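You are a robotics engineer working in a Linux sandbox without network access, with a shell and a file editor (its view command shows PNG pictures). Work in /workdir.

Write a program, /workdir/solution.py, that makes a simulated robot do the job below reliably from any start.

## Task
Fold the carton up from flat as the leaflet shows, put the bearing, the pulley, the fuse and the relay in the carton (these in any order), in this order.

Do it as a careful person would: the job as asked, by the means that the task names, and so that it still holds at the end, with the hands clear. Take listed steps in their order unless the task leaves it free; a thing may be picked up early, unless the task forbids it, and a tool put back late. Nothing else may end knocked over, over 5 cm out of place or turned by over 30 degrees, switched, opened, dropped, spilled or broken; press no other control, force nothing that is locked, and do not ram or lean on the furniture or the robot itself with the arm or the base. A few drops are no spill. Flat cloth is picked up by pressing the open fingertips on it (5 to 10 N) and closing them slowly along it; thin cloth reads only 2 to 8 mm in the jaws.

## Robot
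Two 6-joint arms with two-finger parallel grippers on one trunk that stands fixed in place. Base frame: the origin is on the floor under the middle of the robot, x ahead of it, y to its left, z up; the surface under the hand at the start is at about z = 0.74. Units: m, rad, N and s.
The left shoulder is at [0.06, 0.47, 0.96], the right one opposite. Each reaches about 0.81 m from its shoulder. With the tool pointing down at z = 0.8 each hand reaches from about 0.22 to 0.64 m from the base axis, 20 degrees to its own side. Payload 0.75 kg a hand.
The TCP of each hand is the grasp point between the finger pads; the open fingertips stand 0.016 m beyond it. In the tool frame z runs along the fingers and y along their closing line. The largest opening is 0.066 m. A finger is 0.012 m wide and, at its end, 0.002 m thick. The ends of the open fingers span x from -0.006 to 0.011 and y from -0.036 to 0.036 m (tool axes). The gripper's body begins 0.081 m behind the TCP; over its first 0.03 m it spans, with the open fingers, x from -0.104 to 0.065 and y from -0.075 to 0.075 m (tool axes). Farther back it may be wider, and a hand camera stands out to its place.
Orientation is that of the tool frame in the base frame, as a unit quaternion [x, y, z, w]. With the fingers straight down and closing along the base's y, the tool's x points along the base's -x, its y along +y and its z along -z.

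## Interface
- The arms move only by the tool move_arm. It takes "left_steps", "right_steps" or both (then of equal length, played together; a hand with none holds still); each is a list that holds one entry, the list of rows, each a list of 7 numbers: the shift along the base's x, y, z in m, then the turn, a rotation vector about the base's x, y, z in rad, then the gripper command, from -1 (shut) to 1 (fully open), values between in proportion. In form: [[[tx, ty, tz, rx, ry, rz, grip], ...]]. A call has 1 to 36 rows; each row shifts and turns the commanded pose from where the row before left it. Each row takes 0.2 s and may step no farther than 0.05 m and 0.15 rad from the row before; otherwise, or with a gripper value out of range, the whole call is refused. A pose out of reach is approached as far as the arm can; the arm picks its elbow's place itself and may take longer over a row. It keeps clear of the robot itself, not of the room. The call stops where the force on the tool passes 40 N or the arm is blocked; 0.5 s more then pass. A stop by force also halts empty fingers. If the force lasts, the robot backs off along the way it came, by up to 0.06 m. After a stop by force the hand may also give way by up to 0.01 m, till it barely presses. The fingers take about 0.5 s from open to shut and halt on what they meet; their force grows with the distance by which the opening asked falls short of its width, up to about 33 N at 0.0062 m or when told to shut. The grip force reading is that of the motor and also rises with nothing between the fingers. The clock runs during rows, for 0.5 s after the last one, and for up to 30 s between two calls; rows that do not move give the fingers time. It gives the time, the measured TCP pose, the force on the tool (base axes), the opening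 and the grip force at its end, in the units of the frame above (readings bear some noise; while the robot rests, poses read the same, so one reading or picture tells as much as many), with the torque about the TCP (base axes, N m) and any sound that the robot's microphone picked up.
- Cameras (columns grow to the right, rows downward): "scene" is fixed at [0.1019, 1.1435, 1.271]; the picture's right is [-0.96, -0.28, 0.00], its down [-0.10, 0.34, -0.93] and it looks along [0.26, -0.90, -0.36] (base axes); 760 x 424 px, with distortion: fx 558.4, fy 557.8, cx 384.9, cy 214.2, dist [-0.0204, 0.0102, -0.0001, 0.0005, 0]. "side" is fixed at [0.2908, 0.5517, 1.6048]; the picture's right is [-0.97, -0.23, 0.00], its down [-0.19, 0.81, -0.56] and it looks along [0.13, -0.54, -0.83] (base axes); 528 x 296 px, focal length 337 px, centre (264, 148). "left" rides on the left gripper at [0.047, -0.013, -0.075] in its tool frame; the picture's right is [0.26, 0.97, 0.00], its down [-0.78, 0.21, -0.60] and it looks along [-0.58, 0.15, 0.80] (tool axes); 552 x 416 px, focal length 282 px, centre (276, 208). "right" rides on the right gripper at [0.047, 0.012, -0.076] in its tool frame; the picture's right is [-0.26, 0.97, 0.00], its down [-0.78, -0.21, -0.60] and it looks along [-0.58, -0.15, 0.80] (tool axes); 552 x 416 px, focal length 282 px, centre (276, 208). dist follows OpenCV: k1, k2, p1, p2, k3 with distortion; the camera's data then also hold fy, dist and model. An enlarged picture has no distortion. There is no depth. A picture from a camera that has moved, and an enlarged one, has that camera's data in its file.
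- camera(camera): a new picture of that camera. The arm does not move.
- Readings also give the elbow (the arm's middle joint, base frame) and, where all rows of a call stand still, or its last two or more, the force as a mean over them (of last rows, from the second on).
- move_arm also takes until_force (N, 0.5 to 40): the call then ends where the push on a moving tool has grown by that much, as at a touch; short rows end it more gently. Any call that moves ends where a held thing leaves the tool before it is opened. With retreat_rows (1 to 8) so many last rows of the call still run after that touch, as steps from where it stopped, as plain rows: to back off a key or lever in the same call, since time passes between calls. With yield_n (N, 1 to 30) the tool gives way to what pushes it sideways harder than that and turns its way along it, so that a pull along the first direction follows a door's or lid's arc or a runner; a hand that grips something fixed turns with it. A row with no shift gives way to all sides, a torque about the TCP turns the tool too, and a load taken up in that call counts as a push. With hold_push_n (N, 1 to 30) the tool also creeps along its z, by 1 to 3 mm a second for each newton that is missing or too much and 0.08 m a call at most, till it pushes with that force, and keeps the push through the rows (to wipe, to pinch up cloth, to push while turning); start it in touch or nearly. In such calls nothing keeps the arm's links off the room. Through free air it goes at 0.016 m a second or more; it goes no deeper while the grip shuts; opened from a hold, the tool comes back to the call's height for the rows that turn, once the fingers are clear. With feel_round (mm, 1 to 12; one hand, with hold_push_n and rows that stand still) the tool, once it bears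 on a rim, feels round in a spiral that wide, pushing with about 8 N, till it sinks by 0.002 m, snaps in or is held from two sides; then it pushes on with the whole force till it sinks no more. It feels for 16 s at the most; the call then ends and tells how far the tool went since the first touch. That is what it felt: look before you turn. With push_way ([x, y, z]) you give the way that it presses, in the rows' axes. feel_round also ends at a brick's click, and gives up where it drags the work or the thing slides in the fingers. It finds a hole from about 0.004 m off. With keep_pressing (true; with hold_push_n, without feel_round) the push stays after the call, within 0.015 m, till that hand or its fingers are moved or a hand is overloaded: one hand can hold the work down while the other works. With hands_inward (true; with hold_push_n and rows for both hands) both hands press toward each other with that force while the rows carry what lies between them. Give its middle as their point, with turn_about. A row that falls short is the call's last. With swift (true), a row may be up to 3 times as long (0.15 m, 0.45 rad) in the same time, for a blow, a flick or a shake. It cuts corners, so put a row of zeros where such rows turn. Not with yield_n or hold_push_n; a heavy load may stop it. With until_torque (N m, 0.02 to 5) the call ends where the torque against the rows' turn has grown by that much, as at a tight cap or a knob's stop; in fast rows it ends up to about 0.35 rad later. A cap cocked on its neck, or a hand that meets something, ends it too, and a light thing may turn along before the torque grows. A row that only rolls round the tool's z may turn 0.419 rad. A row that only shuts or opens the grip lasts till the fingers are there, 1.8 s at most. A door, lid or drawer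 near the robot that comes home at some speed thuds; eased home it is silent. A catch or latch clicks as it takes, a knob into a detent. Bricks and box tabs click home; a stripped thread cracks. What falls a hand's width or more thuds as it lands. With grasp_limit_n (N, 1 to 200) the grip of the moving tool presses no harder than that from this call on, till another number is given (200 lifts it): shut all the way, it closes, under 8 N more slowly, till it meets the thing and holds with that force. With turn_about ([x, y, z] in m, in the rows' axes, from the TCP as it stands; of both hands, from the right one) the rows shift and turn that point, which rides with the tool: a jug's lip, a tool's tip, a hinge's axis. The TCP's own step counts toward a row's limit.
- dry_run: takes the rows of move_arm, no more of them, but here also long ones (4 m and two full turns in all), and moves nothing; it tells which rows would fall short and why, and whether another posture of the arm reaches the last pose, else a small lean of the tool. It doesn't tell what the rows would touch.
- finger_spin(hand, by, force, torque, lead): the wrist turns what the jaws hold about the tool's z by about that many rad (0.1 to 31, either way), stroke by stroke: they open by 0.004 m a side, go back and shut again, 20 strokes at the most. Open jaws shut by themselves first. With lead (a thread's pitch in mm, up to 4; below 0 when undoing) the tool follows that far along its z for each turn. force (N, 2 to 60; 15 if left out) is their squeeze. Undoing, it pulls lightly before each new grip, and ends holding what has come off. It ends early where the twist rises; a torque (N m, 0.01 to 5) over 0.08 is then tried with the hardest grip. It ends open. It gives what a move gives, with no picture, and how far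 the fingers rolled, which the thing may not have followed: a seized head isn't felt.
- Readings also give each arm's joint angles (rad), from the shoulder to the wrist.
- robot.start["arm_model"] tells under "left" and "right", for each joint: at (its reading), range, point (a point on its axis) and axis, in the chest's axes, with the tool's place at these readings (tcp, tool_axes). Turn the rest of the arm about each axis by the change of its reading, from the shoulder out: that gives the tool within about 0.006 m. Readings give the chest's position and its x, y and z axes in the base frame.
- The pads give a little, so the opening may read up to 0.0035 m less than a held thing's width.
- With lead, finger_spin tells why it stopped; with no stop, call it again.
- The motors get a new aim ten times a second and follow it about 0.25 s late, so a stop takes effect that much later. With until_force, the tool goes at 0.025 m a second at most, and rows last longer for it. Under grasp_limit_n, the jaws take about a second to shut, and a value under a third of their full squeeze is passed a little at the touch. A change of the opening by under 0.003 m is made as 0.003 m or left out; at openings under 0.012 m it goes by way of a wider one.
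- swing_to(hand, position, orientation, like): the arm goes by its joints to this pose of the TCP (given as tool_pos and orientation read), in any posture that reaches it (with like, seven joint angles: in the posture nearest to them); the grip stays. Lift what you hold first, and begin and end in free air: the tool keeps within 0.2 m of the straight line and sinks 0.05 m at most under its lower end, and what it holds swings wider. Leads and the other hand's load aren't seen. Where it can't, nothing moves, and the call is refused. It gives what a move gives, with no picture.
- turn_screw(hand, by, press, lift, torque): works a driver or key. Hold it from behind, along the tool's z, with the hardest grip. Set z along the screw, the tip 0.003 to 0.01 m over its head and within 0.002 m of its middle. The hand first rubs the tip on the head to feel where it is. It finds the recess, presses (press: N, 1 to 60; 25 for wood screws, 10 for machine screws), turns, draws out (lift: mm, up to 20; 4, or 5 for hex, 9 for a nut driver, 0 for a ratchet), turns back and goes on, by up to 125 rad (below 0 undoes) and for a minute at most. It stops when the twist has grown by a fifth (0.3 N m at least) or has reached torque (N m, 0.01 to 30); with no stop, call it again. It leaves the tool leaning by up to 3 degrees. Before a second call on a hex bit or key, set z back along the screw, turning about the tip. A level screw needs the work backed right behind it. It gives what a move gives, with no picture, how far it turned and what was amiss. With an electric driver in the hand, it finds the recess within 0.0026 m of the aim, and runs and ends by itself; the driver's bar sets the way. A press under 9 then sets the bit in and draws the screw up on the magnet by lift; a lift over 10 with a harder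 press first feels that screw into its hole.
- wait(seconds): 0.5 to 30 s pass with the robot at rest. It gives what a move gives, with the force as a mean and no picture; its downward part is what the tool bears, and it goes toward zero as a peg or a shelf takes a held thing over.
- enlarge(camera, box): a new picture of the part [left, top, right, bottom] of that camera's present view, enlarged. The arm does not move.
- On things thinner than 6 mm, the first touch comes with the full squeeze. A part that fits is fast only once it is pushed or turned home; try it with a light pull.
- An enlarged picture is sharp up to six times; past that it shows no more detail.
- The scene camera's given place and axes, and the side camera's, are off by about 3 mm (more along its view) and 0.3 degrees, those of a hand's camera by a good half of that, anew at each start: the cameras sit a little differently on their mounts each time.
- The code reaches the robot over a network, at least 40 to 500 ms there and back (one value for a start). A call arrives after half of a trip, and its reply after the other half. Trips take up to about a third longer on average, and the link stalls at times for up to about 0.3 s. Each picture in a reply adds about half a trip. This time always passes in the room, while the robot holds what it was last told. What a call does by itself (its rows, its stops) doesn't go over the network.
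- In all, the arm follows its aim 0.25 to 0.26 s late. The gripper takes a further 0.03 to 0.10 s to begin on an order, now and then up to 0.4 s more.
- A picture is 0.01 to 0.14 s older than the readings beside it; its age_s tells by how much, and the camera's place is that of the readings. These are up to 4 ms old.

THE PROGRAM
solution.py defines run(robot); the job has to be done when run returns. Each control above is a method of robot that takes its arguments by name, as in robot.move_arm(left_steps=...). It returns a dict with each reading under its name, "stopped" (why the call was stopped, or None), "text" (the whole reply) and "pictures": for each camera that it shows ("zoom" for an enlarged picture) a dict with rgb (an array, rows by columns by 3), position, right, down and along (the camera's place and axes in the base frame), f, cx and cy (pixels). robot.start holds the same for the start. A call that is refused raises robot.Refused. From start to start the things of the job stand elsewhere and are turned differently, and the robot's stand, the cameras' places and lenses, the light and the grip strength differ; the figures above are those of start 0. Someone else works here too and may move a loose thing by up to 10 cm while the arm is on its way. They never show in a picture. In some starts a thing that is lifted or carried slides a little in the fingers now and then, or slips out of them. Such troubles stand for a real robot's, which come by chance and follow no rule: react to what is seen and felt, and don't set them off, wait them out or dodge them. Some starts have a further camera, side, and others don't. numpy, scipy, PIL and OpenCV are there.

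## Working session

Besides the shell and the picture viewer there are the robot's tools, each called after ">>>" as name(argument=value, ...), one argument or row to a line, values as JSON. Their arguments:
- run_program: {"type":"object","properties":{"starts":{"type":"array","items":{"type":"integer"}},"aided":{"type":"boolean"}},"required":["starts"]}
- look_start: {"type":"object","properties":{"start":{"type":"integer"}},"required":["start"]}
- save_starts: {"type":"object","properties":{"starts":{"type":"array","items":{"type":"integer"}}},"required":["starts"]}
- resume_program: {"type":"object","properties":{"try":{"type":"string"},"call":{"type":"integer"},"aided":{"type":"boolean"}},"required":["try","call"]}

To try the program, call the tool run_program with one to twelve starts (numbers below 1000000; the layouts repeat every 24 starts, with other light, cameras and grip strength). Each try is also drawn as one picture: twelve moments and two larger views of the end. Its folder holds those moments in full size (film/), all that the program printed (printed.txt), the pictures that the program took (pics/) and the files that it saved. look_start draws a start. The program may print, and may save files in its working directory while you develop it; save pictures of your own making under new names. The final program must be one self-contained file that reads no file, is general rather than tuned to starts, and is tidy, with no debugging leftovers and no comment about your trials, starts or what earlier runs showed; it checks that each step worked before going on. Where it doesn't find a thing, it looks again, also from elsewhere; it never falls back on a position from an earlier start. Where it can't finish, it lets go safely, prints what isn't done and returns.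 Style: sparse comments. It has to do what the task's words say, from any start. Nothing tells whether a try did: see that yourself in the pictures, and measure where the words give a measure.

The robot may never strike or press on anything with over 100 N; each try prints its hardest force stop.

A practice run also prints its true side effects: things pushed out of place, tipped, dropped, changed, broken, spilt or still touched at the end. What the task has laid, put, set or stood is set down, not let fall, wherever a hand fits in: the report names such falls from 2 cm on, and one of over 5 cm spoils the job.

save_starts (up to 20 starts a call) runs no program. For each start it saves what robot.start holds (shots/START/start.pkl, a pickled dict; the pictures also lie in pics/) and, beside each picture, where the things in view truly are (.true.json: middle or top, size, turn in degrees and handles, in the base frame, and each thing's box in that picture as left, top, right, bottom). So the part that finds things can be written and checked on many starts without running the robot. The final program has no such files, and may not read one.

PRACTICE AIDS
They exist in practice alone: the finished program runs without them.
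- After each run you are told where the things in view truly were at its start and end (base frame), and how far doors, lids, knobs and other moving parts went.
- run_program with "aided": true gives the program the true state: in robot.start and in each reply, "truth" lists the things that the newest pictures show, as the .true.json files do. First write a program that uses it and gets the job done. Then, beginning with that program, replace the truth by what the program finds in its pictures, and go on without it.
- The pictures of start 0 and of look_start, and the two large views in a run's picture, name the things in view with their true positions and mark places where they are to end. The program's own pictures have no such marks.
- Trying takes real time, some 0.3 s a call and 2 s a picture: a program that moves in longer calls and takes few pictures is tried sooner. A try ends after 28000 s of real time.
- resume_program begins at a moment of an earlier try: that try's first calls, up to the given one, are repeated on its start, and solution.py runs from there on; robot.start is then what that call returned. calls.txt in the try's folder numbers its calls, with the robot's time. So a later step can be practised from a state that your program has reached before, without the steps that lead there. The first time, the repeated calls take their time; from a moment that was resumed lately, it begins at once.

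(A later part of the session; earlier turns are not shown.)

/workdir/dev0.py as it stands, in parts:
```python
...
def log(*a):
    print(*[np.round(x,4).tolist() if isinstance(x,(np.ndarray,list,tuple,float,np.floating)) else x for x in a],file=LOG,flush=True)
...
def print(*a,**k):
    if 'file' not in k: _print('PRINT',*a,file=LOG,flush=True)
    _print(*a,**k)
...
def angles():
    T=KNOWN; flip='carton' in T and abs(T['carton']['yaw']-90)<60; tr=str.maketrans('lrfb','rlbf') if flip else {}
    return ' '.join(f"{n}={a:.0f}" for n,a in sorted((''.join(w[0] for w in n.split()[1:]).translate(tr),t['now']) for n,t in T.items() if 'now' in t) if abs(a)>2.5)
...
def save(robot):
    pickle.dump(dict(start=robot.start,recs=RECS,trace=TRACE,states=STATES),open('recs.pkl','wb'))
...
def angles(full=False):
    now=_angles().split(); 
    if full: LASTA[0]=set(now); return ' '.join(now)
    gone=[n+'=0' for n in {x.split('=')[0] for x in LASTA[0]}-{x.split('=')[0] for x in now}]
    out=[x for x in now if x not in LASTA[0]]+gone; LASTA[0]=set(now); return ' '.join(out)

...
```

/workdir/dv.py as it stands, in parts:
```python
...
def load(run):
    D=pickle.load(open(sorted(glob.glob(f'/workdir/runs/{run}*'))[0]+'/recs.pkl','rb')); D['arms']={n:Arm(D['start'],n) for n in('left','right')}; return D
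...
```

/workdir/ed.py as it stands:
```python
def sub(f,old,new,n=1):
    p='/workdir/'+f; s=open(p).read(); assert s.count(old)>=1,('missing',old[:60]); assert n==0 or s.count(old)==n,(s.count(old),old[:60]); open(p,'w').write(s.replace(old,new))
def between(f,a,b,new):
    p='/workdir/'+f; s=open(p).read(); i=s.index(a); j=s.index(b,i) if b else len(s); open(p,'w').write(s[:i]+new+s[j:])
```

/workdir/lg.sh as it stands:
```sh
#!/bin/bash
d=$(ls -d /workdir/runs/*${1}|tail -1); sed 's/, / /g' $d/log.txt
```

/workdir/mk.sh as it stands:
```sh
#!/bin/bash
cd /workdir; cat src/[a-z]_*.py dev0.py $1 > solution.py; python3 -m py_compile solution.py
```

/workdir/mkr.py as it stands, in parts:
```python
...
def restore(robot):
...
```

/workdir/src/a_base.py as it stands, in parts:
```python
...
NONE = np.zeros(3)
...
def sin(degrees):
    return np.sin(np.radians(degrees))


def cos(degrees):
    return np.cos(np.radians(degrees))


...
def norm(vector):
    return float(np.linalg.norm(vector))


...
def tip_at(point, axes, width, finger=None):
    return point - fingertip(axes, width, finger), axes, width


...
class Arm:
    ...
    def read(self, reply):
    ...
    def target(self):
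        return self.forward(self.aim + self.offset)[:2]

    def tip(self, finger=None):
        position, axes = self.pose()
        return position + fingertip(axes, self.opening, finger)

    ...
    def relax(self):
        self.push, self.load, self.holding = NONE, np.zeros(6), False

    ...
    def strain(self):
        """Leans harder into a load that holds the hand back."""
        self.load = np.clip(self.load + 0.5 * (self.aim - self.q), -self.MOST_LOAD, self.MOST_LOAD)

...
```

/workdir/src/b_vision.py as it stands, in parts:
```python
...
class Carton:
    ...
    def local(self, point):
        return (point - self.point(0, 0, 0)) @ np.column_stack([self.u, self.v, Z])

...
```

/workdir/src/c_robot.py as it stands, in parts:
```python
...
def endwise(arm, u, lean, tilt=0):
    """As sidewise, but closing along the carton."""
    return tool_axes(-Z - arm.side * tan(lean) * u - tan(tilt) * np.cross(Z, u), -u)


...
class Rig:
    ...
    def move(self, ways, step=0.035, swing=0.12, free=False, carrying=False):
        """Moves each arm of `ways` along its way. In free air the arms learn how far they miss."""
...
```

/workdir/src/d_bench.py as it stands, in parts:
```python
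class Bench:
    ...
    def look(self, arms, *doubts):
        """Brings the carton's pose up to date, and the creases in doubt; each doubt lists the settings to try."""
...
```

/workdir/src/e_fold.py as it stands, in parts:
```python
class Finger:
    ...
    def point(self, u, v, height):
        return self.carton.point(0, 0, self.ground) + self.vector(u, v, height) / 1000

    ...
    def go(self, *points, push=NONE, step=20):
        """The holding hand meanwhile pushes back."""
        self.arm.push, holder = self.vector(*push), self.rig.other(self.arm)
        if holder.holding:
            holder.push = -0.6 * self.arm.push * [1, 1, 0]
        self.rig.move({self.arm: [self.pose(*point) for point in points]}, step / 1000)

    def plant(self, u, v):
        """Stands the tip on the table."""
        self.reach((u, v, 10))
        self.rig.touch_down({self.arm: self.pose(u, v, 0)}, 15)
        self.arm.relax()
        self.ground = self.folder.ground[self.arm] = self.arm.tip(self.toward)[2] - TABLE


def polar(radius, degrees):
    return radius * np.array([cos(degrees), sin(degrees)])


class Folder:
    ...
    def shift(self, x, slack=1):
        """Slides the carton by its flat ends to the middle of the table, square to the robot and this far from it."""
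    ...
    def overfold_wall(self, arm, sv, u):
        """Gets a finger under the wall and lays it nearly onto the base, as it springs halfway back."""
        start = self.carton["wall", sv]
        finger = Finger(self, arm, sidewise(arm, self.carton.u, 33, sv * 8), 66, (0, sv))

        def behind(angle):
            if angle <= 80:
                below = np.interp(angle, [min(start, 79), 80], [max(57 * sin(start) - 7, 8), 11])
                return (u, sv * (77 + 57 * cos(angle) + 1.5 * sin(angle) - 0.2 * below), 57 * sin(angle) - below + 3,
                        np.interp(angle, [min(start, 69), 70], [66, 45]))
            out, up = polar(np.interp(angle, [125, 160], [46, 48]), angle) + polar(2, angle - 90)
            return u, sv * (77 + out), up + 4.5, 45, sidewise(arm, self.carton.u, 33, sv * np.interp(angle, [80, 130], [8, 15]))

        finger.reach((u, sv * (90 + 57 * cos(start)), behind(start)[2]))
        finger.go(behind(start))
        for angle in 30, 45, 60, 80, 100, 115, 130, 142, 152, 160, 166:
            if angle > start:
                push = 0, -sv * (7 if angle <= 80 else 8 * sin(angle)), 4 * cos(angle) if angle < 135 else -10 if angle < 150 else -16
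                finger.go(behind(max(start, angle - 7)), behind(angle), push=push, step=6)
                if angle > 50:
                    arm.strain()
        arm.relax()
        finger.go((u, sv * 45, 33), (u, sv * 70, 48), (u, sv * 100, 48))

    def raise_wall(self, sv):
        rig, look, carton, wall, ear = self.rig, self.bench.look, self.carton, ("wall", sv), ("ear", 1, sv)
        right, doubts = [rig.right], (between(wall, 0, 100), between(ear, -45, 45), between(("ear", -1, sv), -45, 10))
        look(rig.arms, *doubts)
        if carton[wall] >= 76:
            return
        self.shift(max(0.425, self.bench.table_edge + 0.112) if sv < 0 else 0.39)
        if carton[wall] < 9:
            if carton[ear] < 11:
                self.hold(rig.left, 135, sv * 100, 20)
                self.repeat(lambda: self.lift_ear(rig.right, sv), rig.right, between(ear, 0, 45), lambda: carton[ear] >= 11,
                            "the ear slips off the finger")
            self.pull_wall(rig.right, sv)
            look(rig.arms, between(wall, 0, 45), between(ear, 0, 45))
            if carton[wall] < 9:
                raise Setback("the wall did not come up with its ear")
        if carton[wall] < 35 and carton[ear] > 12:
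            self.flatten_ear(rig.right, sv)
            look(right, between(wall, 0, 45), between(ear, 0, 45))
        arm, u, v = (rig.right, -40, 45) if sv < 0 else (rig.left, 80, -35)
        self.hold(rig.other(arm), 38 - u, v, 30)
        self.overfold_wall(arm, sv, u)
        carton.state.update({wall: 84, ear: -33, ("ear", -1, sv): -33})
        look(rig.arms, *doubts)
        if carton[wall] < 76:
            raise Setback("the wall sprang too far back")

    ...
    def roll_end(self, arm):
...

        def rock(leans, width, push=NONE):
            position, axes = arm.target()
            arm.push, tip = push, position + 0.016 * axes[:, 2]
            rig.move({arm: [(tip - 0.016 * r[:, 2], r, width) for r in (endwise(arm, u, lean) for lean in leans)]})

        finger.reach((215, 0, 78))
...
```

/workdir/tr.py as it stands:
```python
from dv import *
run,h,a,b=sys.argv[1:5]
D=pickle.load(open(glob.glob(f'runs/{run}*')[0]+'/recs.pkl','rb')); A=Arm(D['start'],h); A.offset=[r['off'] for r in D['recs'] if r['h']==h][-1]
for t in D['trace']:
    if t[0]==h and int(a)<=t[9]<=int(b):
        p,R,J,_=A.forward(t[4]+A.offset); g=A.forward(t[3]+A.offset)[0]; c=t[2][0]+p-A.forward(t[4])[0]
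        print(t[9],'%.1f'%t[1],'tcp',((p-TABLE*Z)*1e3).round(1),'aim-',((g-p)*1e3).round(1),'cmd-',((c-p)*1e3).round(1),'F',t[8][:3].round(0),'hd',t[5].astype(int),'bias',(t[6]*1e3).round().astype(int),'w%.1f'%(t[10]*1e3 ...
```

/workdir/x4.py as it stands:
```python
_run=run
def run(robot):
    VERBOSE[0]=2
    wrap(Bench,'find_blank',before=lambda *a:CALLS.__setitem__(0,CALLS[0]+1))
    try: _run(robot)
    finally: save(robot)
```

```bash
cd /workdir && python3 - <<'EOF'
from ed import *
f='src/e_fold.py'
between(f,'        for angle in 30, 45, 60, 80, 100, 115, 130, 142','        arm.relax()\n        finger.go((u, sv * 45, 33)','''        for angle in 30, 45, 60, 80, 100, 115, 130:
            if angle > start:
                push = 0, -sv * (7 if angle <= 80 else 8 * sin(angle)), 4 * cos(angle)
                finger.go(behind(max(start, angle - 7)), behind(angle), push=push, step=6)
                if angle > 50:
                    arm.strain()
        # From here on the ears are levered back, which takes much more force.
        for angle, force in (140, 10), (147, 17), (153, 19), (157, 20), (160, 20), (163, 20), (166, 20):
            finger.go(behind(angle), push=(3, -sv * 7 * sin(angle), -force), step=2)
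            if angle > 155 and norm(arm.force) > 32:
                break
''')
sub(f,'''        look(rig.arms, *doubts)
        if carton[wall] >= 76:
            return
        self.shift(max''','''        look(rig.arms, *doubts)
        self.shift(max''')
EOF
cat > mid.py <<'EOF'
# usage: mid.py RUN stepcall call body.py : like mkr, but the arms' commands are those after `call`
import sys,glob,pickle,numpy as np,subprocess
run,step,call,body=sys.argv[1],sys.argv[2],int(sys.argv[3]),sys.argv[4]
D=pickle.load(open(glob.glob(f'runs/{run}*')[0]+'/recs.pkl','rb'))
T={t[0]:dict(command=[t[2][0].tolist(),t[2][1].tolist()],aim=t[3].tolist(),heading=t[5].tolist(),bias=t[6].tolist(),width=float(t[10])) for t in D['trace'] if t[9]==call}
S={k:float(v) for k,v in [r for r in D['recs'] if r['n']<call][-1]['state'].items()}
open('y_m.py','w').write(f'''
def restore_mid(robot):
    b,k=restore(robot); b.carton.state={S!r}
    for a in b.rig.arms:
        s={T!r}[a.name]; a.command=tuple(map(np.array,s['command'])); a.aim,a.heading,a.bias=(np.array(s[x]) for x in ('aim','heading','bias')); a.width=s['width']
    return b,k
'''+open(body).read())
subprocess.run(['python3','mkr.py',run,step,'y_m.py'],stdout=subprocess.DEVNULL)
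EOF
cat > y2.py <<'EOF'
def run(robot):
    b,k=restore_mid(robot); rig=b.rig; arm=rig.left; h=rig.right; h.width=0; u=b.carton.u
    position,axes=arm.target(); tip=position+0.016*axes[:,2]; h0=h.tip()
    try:
      for lean,w in (-3,.030),(-3,.026),(0,.022),(3,.018),(6,.014),(8,.010),(8,.005),(8,0):
        r=endwise(arm,u,lean); rig.move({arm:[(tip-0.016*r[:,2],r,w)]}); t=KNOWN.get('carton',{})
        log(lean,'w%.1f'%(arm.opening*1e3),(b.carton.local(arm.tip())*1e3).round(1),arm.force.round(),'H',((h.tip()-h0)*1e3).round(1),h.force.round(),t.get('centre'),t.get('tilt'),angles())
    finally: save(robot)
EOF
grep '^==.*roll the left' runs/058_start1/log.txt; python3 mid.py 058_start1 $(grep '^==.*roll the left' runs/058_start1/log.txt | head -1 | cut -d' ' -f2) 246 y2.py; sed -n '244,248p' runs/058_start1/calls.txt; sed 's/, / /g' runs/058_start6/log.txt | awk '/^STOP 166/{p=1} p' | grep -E 'look lr|push_wall|fold_ear|roll_end|PRINT' | cut -c1-160 | head -24
```

```text
== 211 roll the left end over
244 471.6 s move_arm
245 472.8 s move_arm
246 474.0 s move_arm
247 475.8 s move_arm
248 477.3 s move_arm
PRINT Trying to raise the front wall: stopped in row 2 (right hand): the force on the tool passed its limit at 40 N (the readings are from after the stop).
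173 look lr [445 -10] 3.2 z1.1 q0.96 n485 fw=79 rfe=-19 lfe=-19 | c=[449 -6] 3 fw=80 lfe=-20 rfe=-20
173 look lr [445 -10] 3.3 z1.2 q0.96 n485 bw=-1 rbe=-0 lbe=0 | c=[449 -6] 3 fw=80 lfe=-20 rfe=-20
173 look lr [445 -10] 3.3 z1.2 q0.96 n485 | c=[449 -6] 3 
180 look lr [400 -3] 1.5 z0.9 q0.95 n488 | c=[403 1] 1 
187 look lr [394 -1] 0.7 z0.9 q0.96 n487 | c=[397 3] 1 
210 look lr [391 -1] -3.0 z0.5 q0.93 n468 bw=23 rbe=24 | c=[394 3] -3 bw=26 fw=79 lfe=-18 rbe=24 rfe=-17
236 look lr [395 3] -2.5 z1.1 q0.95 n546 bw=84 rbe=-33 lbe=-30 | c=[398 7] -3 bw=85 fw=79 lbe=-31 lfe=-18 rbe=-34 rfe=-17
236 look lr [395 3] -2.5 z1.1 q0.95 n549 lfe=-18 lbe=-30 fw=79 bw=84 | c=[398 7] -3 bw=85 fw=79 lbe=-31 lfe=-18 rbe=-34 rfe=-17
236 look lr [395 3] -2.5 z1.1 q0.96 n546 | c=[398 7] -3 
243 fold_ear left -1  | 
245 fold_ear left 1  | 
248 look lr [394 3] -2.6 z1.0 q0.96 n462 lfe=82 lbe=84 | c=[398 7] -3 bw=83 fw=77 lbe=79 lfe=79 rbe=-35 rfe=-17
248 look lr [394 3] -2.6 z0.9 q0.97 n462 rfe=-16 rbe=-34 fw=77 bw=82 | c=[398 7] -3 bw=83 fw=77 lbe=79 lfe=79 rbe=-35 rfe=-17
248 look lr [394 3] -2.6 z0.9 q0.96 n461 | c=[398 7] -3 
255 fold_ear right -1  | 
257 fold_ear right 1  | 
260 look lr [395 2] -2.6 z0.7 q0.98 n378 rfe=81 rbe=84 | c=[398 7] -3 bw=79 fw=73 lbe=79 lfe=79 rbe=79 rfe=79
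260 look lr [395 2] -2.6 z0.7 q0.99 n377 low=-2 lwt=7 liw=-4 | c=[398 7] -3 bw=79 fw=73 lbe=79 lfe=79 rbe=79 rfe=79
260 look lr [395 2] -2.6 z0.7 q0.99 n378 | c=[398 7] -3 
287 push_wall left -1 100  | 
290 push_wall left 1 100  | 
304 roll_end left  | 
307 look lr [385 8] -10.5 z-0.1 q0.96 n286 low=54 lwt=74 liw=20 | c=[388 12] -10 bw=84 fw=83 lbe=83 lfe=80 liw=67 low=50 lwt=34 rbe=78 rfe=78Traceback (most recent call last):
  File "/workdir/mkr.py", line 4, in <module>
    d=glob.glob(f'runs/{run}*')[0]; D=pickle.load(open(d+'/recs.pkl','rb')); S=D['states'][call]
                                                                               ~~~~~~~~~~~^^^^^^
KeyError: 211
```

>>> resume_program(
  try="058_start1",
  call=246,
  aided=true,
)

```text
start 1: the program ran to its end; ended at 631 s after 92 calls; force stops 0; side effects: none; picture: runs/059_start1/film.png
truly, at the start (base frame, m): carton middle [0.515, -0.008, 0.741], turned -92.0 degrees; bearing middle [0.648, 0.268, 0.75], turned 8.0 degrees; carton inside top [0.519, -0.008, 0.743], turned -92.0 degrees; pulley middle [0.471, 0.318, 0.755], turned 171.0 degrees; fuse middle [0.408, -0.442, 0.754], turned -135.0 degrees; relay middle [0.593, -0.323, 0.756], turned 159.0 degrees; carton left front ear middle [0.416, 0.146, 0.741], turned to 0.0 degrees (shut 90.0, open 0.0); carton front wall middle [0.409, -0.003, 0.741], turned to 0.0 degrees (shut 90.0, open 0.0); carton right front ear middle [0.404, -0.153, 0.741], turned to 0.0 degrees (shut 90.0, open 0.0); carton left outer wall middle [0.521, 0.14, 0.741], turned to 0.0 degrees (shut 90.0, open 0.0); carton left wall top middle [0.522, 0.172, 0.741], turned to 0.0 degrees (shut 90.0, open 0.0); carton left inner wall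 middle [0.523, 0.204, 0.741], turned to 0.0 degrees (shut 90.0, open 0.0); carton right outer wall middle [0.509, -0.155, 0.741], turned to 0.0 degrees (shut 90.0, open 0.0); carton right wall top middle [0.507, -0.187, 0.741], turned to 0.0 degrees (shut 90.0, open 0.0); carton right inner wall middle [0.506, -0.219, 0.741], turned to 0.0 degrees (shut 90.0, open 0.0); carton left back ear middle [0.625, 0.137, 0.741], turned to 0.0 degrees (shut 90.0, open 0.0)
truly, at the end (base frame, m): carton middle [0.411, -0.011, 0.741], turned -89.0 degrees; bearing middle [0.648, 0.268, 0.75], turned 8.0 degrees; carton inside top [0.415, -0.011, 0.743], turned -89.0 degrees; pulley middle [0.462, 0.422, 0.755], turned 175.0 degrees; fuse middle [0.408, -0.442, 0.754], turned -135.0 degrees; relay middle [0.58, -0.427, 0.756], turned 159.0 degrees; carton left wall top middle [0.409, 0.144, 0.789], turned to 56.0 degrees (shut 90.0, open 0.0); carton left inner wall middle [0.41, 0.124, 0.813], turned to 26.6 degrees (shut 90.0, open 0.0); carton right back ear middle [0.458, -0.132, 0.772], turned to 78.7 degrees (shut 90.0, open 0.0); carton right inner wall middle [0.414, -0.223, 0.743], turned to 0.8 degrees (shut 90.0, open 0.0); carton right wall top middle [0.414, -0.191, 0.742], turned to 0.4 degrees (shut 90.0, open 0.0); carton left outer wall middle [0.41, 0.126, 0.764], turned to 49.5 degrees (shut 90.0, open 0.0); carton left front ear middle [0.366, 0.106, 0.772], turned to 84.2 degrees (shut 90.0, open 0.0); carton right outer wall middle [0.413, -0.159, 0.742], turned to 0.4 degrees (shut 90.0, open 0.0); carton right front ear middle [0.369, -0.133, 0.772], turned to 79.3 degrees (shut 90.0, open 0.0); carton left back ear middle [0.454, 0.108, 0.772], turned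 to 84.1 degrees (shut 90.0, open 0.0)
truly, parts that move: carton left front ear turns from 90 (shut) to 0 (open) degrees: 0 at the start, -78.5 to 90.3 on the way, 84.2 at the end; carton front wall turns from 90 (shut) to 0 (open) degrees: 0 at the start, 0 to 161.4 on the way, 86 at the end; carton right front ear turns from 90 (shut) to 0 (open) degrees: 0 at the start, -78.5 to 79.9 on the way, 79.3 at the end; carton left outer wall turns from 90 (shut) to 0 (open) degrees: 0 at the start, -0.1 to 90.5 on the way, 49.5 at the end; carton left wall top turns from 90 (shut) to 0 (open) degrees: 0 at the start, 0 to 98.3 on the way, 56 at the end; carton left inner wall turns from 90 (shut) to 0 (open) degrees: 0 at the start, -0.2 to 53 on the way, 26.6 at the end; carton right outer wall turns from 90 (shut) to 0 (open) degrees: 0 at the start, -2 to 0.4 on the way, 0.4 at the end; carton right wall top turns from 90 (shut) to 0 (open) degrees: 0 at the start, 0 to 1.1 on the way, 0.4 at the end
Trying to find the blank: the blank was not seen alike from all sides.
Trying to find the blank: the blank was not seen alike from all sides.
Trying to find the blank: the blank was not seen alike from all sides.
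Trying to find the blank: the blank was not seen alike from all sides.
Trying to find the blank: the blank was not seen alike from all sides.
Not done: raise the front wall; raise the back wall; fold the left ears in; fold the right ears in; roll the left end over; roll the right end over; put the bearing in the carton; put the pulley in the carton; put the relay in the carton; put the fuse in the carton
```

```bash
cd /workdir && sed -i "s/glob.glob(f'runs\/{run}\*')\[0\]/sorted(glob.glob(f'runs\/{run}*'))[0]/" mkr.py mid.py tr.py cl.py && python3 mid.py 058_start1 211 246 y2.py && tail -3 solution.py | cut -c1-80
```

```text
        r=endwise(arm,u,lean); rig.move({arm:[(tip-0.016*r[:,2],r,w)]}); t=KNOWN
        log(lean,'w%.1f'%(arm.opening*1e3),(b.carton.local(arm.tip())*1e3).round
    finally: save(robot)
```

>>> resume_program(
  try="058_start1",
  call=246,
  aided=true,
)

```text
start 1: the program ran to its end; ended at 491 s after 9 calls; force stops 0; side effects: carton45 is still touched; carton45 left side is still touched; carton45 left inner is still touched; picture: runs/060_start1/film.png
truly, at the start (base frame, m): carton middle [0.515, -0.008, 0.741], turned -92.0 degrees; bearing middle [0.648, 0.268, 0.75], turned 8.0 degrees; carton inside top [0.519, -0.008, 0.743], turned -92.0 degrees; pulley middle [0.471, 0.318, 0.755], turned 171.0 degrees; fuse middle [0.408, -0.442, 0.754], turned -135.0 degrees; relay middle [0.593, -0.323, 0.756], turned 159.0 degrees; carton left front ear middle [0.416, 0.146, 0.741], turned to 0.0 degrees (shut 90.0, open 0.0); carton front wall middle [0.409, -0.003, 0.741], turned to 0.0 degrees (shut 90.0, open 0.0); carton right front ear middle [0.404, -0.153, 0.741], turned to 0.0 degrees (shut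 90.0, open 0.0); carton left outer wall middle [0.521, 0.14, 0.741], turned to 0.0 degrees (shut 90.0, open 0.0); carton left wall top middle [0.522, 0.172, 0.741], turned to 0.0 degrees (shut 90.0, open 0.0); carton left inner wall middle [0.523, 0.204, 0.741], turned to 0.0 degrees (shut 90.0, open 0.0); carton right outer wall middle [0.509, -0.155, 0.741], turned to 0.0 degrees (shut 90.0, open 0.0); carton right wall top middle [0.507, -0.187, 0.741], turned to 0.0 degrees (shut 90.0, open 0.0); carton right inner wall middle [0.506, -0.219, 0.741], turned to 0.0 degrees (shut 90.0, open 0.0); carton left back ear middle [0.625, 0.137, 0.741], turned to 0.0 degrees (shut 90.0, open 0.0)
truly, at the end (base frame, m): carton middle [0.411, -0.006, 0.742], turned -90.0 degrees; bearing middle [0.648, 0.268, 0.75], turned 8.0 degrees; carton inside top [0.415, -0.006, 0.743], turned -90.0 degrees; pulley middle [0.462, 0.422, 0.755], turned 175.0 degrees; fuse middle [0.408, -0.442, 0.754], turned -135.0 degrees; relay middle [0.58, -0.427, 0.756], turned 159.0 degrees; carton left outer wall middle [0.412, 0.113, 0.771], turned to 89.9 degrees (shut 90.0, open 0.0); carton left inner wall middle [0.412, 0.106, 0.773], turned to 110.1 degrees (shut 90.0, open 0.0); carton left wall top middle [0.412, 0.109, 0.801], turned to 69.9 degrees (shut 90.0, open 0.0); carton right front ear middle [0.366, -0.127, 0.772], turned to 79.3 degrees (shut 90.0, open 0.0); carton right back ear middle [0.455, -0.128, 0.772], turned to 78.7 degrees (shut 90.0, open 0.0); carton front wall middle [0.332, -0.005, 0.771], turned to 86.1 degrees (shut 90.0, open 0.0); carton right outer wall middle [0.41, -0.153, 0.742], turned to 0.1 degrees (shut 90.0, open 0.0); carton back wall middle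 [0.49, -0.006, 0.771], turned to 86.0 degrees (shut 90.0, open 0.0); carton right inner wall middle [0.409, -0.218, 0.743], turned to 0.9 degrees (shut 90.0, open 0.0); leaflet middle [0.824, -0.028, 0.873], turned -99.0 degrees
truly, parts that move: carton left front ear turns from 90 (shut) to 0 (open) degrees: 0 at the start, 0 to 0 on the way, 0 at the end; carton front wall turns from 90 (shut) to 0 (open) degrees: 0 at the start, 0 to 86.1 on the way, 86.1 at the end; carton right front ear turns from 90 (shut) to 0 (open) degrees: 0 at the start, 0 to 79.6 on the way, 79.3 at the end; carton left outer wall turns from 90 (shut) to 0 (open) degrees: 0 at the start, 0 to 89.9 on the way, 89.9 at the end; carton left wall top turns from 90 (shut) to 0 (open) degrees: 0 at the start, 0 to 98 on the way, 69.9 at the end; carton left inner wall turns from 90 (shut) to 0 (open) degrees: 0 at the start, 0 to 110.1 on the way, 110.1 at the end; carton right outer wall turns from 90 (shut) to 0 (open) degrees: 0 at the start, 0 to 0.2 on the way, 0.1 at the end; carton right wall top turns from 90 (shut) to 0 (open) degrees: 0 at the start, 0 to 0 on the way, 0 at the end
```

```bash
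cd /workdir && ./lg.sh | cut -c1-150; sed 's/, / /g' runs/058_start6/log.txt | awk '/^284|^27[0-9] raise_end|^28[0-9] raise_end/{p=1} p' | head -24 | cut -c1-130
```

```text
-3 w29.0 [-104.9 -2.9 15.8] [-9.0 9.0 0.0] H [-0.0 -0.0 0.0] [1.0 -0.0 17.0] [0.407 -0.001 0.741] 0 bw=86 fw=86 liw=59 low=89 lwt=98 rbe=79 rfe=80
-3 w25.0 [-106.6 -2.5 15.9] [-10.0 11.0 4.0] H [0.1 -0.0 0.0] [-0.0 -1.0 17.0] [0.407 -0.001 0.741] 0 liw=64 lwt=97
0 w22.9 [-107.1 -1.8 16.6] [7.0 -8.0 -3.0] H [0.3 -0.1 0.0] [-0.0 -3.0 16.0] [0.408 -0.001 0.741] 0 liw=71 lwt=92
STOP 4 stopped in row 1 (left hand): the held thing left the tool; the commanded pose is now the measured one
3 w18.5 [-108.0 2.0 17.6] [8.0 -7.0 -0.0] H [1.5 -1.3 0.4] [-3.0 -3.0 1.0] [0.41 -0.003 0.742] 0 liw=87 lwt=80
6 w14.9 [-107.8 2.4 18.3] [9.0 -8.0 -2.0] H [1.6 -1.3 0.4] [-0.0 -1.0 0.0] [0.411 -0.004 0.741] 0 liw=98 lwt=74 rfe=79
8 w11.0 [-108.0 2.7 18.1] [8.0 -7.0 -2.0] H [1.7 -1.3 0.4] [-2.0 -1.0 1.0] [0.411 -0.006 0.742] 0 liw=108 low=90 lwt=70
8 w10.6 [-108.0 2.2 18.3] [6.0 -6.0 -3.0] H [1.7 -1.2 0.4] [-1.0 0.0 0.0] [0.411 -0.006 0.742] 0 liw=109
8 w9.7 [-108.5 1.7 18.2] [4.0 -4.0 -5.0] H [1.8 -0.9 0.7] [-1.0 -1.0 3.0] [0.411 -0.006 0.742] 0 liw=110
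282 raise_end left  | 
284 look l [396 4] -2.9 z0.6 q0.96 n99 low=63 lwt=75 liw=15 | c=[401 9] -3 bw=78 fw=73 lbe=79 lfe=79 low=41 lwt=18 rbe=79 rfe=79
    [85 -76 43] at [84 -80 47] w0 [-14 16 14] 16 fw=92 lfe=88 low=38
    [85 -100 43] at [83 -99 45] w0 [7 -9 -4] 20 fw=81 lfe=79
287 push_wall left -1 100  | 
    [85 76 43] at [89 82 47] w0 [17 -9 -4] 22 bw=92 lbe=88 low=37
    [85 100 43] at [85 100 42] w0 [-12 9 2] 19 bw=86 lbe=81
290 push_wall left 1 100  | 
    [100 0 86] at [101 2 89] w66 [-6 6 3] 18 bw=82 fw=77 lbe=94 lfe=94 liw=5 low=91 lwt=29
    [79 0 70] at [81 3 74] w55 [0 4 -2] 18 bw=81 lbe=115 lfe=105 liw=10 low=94 lwt=56
    [77 0 53] at [80 3 59] w49 [-8 10 12] 18 fw=82 lbe=103 lfe=104 liw=38 low=92 lwt=58 rbe=78
    [75 0 35] at [75 1 34] w49 [-2 2 3] 19 bw=82 lbe=89 lfe=89 liw=72 low=87 lwt=56
    [87 0 16] at [88 0 19] w34 [-7 8 6] 19 lbe=90 lfe=90 liw=94 low=89 lwt=57 rfe=78
    rock [115 19] lean 7 w9.3 [5 -2 -4] bw=84 fw=84 liw=120 low=90 lwt=59
    rock [116 18] lean -4 w8.4 [-9 14 9] liw=118 lwt=61
    rock [116 18] lean -8 w9.3 [-11 16 9] liw=117 lwt=62
    rock [116 17] lean -11 w12.1 [-11 18 7] liw=116 lwt=63
    rock [117 17] lean -15 w15.2 [-10 19 7] lwt=64
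    rock [118 17] lean -17 w17.0 [-10 18 6] liw=115
    rock [111 19] lean -18 w31.3 [-8 15 15] lbe=91 lfe=91 liw=112 low=91 lwt=54
    rock [104 22] lean 3 w32.5 [10 -9 -3] fw=83 lbe=89 lfe=89 liw=103 low=88 lwt=49
304 roll_end left  | 
307 look lr [385 8] -10.5 z-0.1 q0.96 n286 low=54 lwt=74 liw=20 | c=[388 12] -10 bw=84 fw=83 lbe=83 lfe=80 liw=67 low=50 lwt=34 rb
PRINT Trying to roll the left end over: the end sprang open.
```

```bash
cd /workdir
python3 - <<'EOF'
from ed import *
f='src/e_fold.py'
sub(f,'''        def rock(leans, width, push=NONE):
            position, axes = arm.target()
            arm.push, tip = push, position + 0.016 * axes[:, 2]
            rig.move({arm: [(tip - 0.016 * r[:, 2], r, width) for r in (endwise(arm, u, lean) for lean in leans)]})
''','''        def rock(leans, width, push=NONE):
            arm.push, tip = push, finger.point(110, 0, 16.5)
            rig.move({arm: [(tip - 0.016 * r[:, 2], r, width) for r in (endwise(arm, u, lean) for lean in leans)]})
''')
EOF
grep -n -A3 "def fingertip" src/a_base.py; python3 - <<'EOF'
from dv import *
inner = np.array([110.7, 57]) - polar(47, 62) + polar(1.5, 152); print(inner,(inner[0]+123)/2)
EOF
```

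```text
61:def fingertip(axes, width, finger):
62-    """From the TCP to the end of the finger on the side of the vector `finger`, or to the middle."""
63-    side = 0 if finger is None else np.sign(axes[:, 1] @ finger)
64-    return axes @ [0.003, side * width / 2, 0.016]
[87.31 16.21] 105.15520757988736
```

```bash
cd /workdir && python3 - <<'EOF'
from ed import *
f='src/e_fold.py'
sub(f,'''            arm.push, tip = push, finger.point(110, 0, 16.5)
            rig.move({arm: [(tip - 0.016 * r[:, 2], r, width) for r in (endwise(arm, u, lean) for lean in leans)]})
''','''            arm.push = push
            rig.move({arm: [tip_at(finger.point(110, 0, 16.5), endwise(arm, u, lean), width) for lean in leans]})
''')
EOF
./mk.sh x4.py && echo ok
```

```text
ok
```

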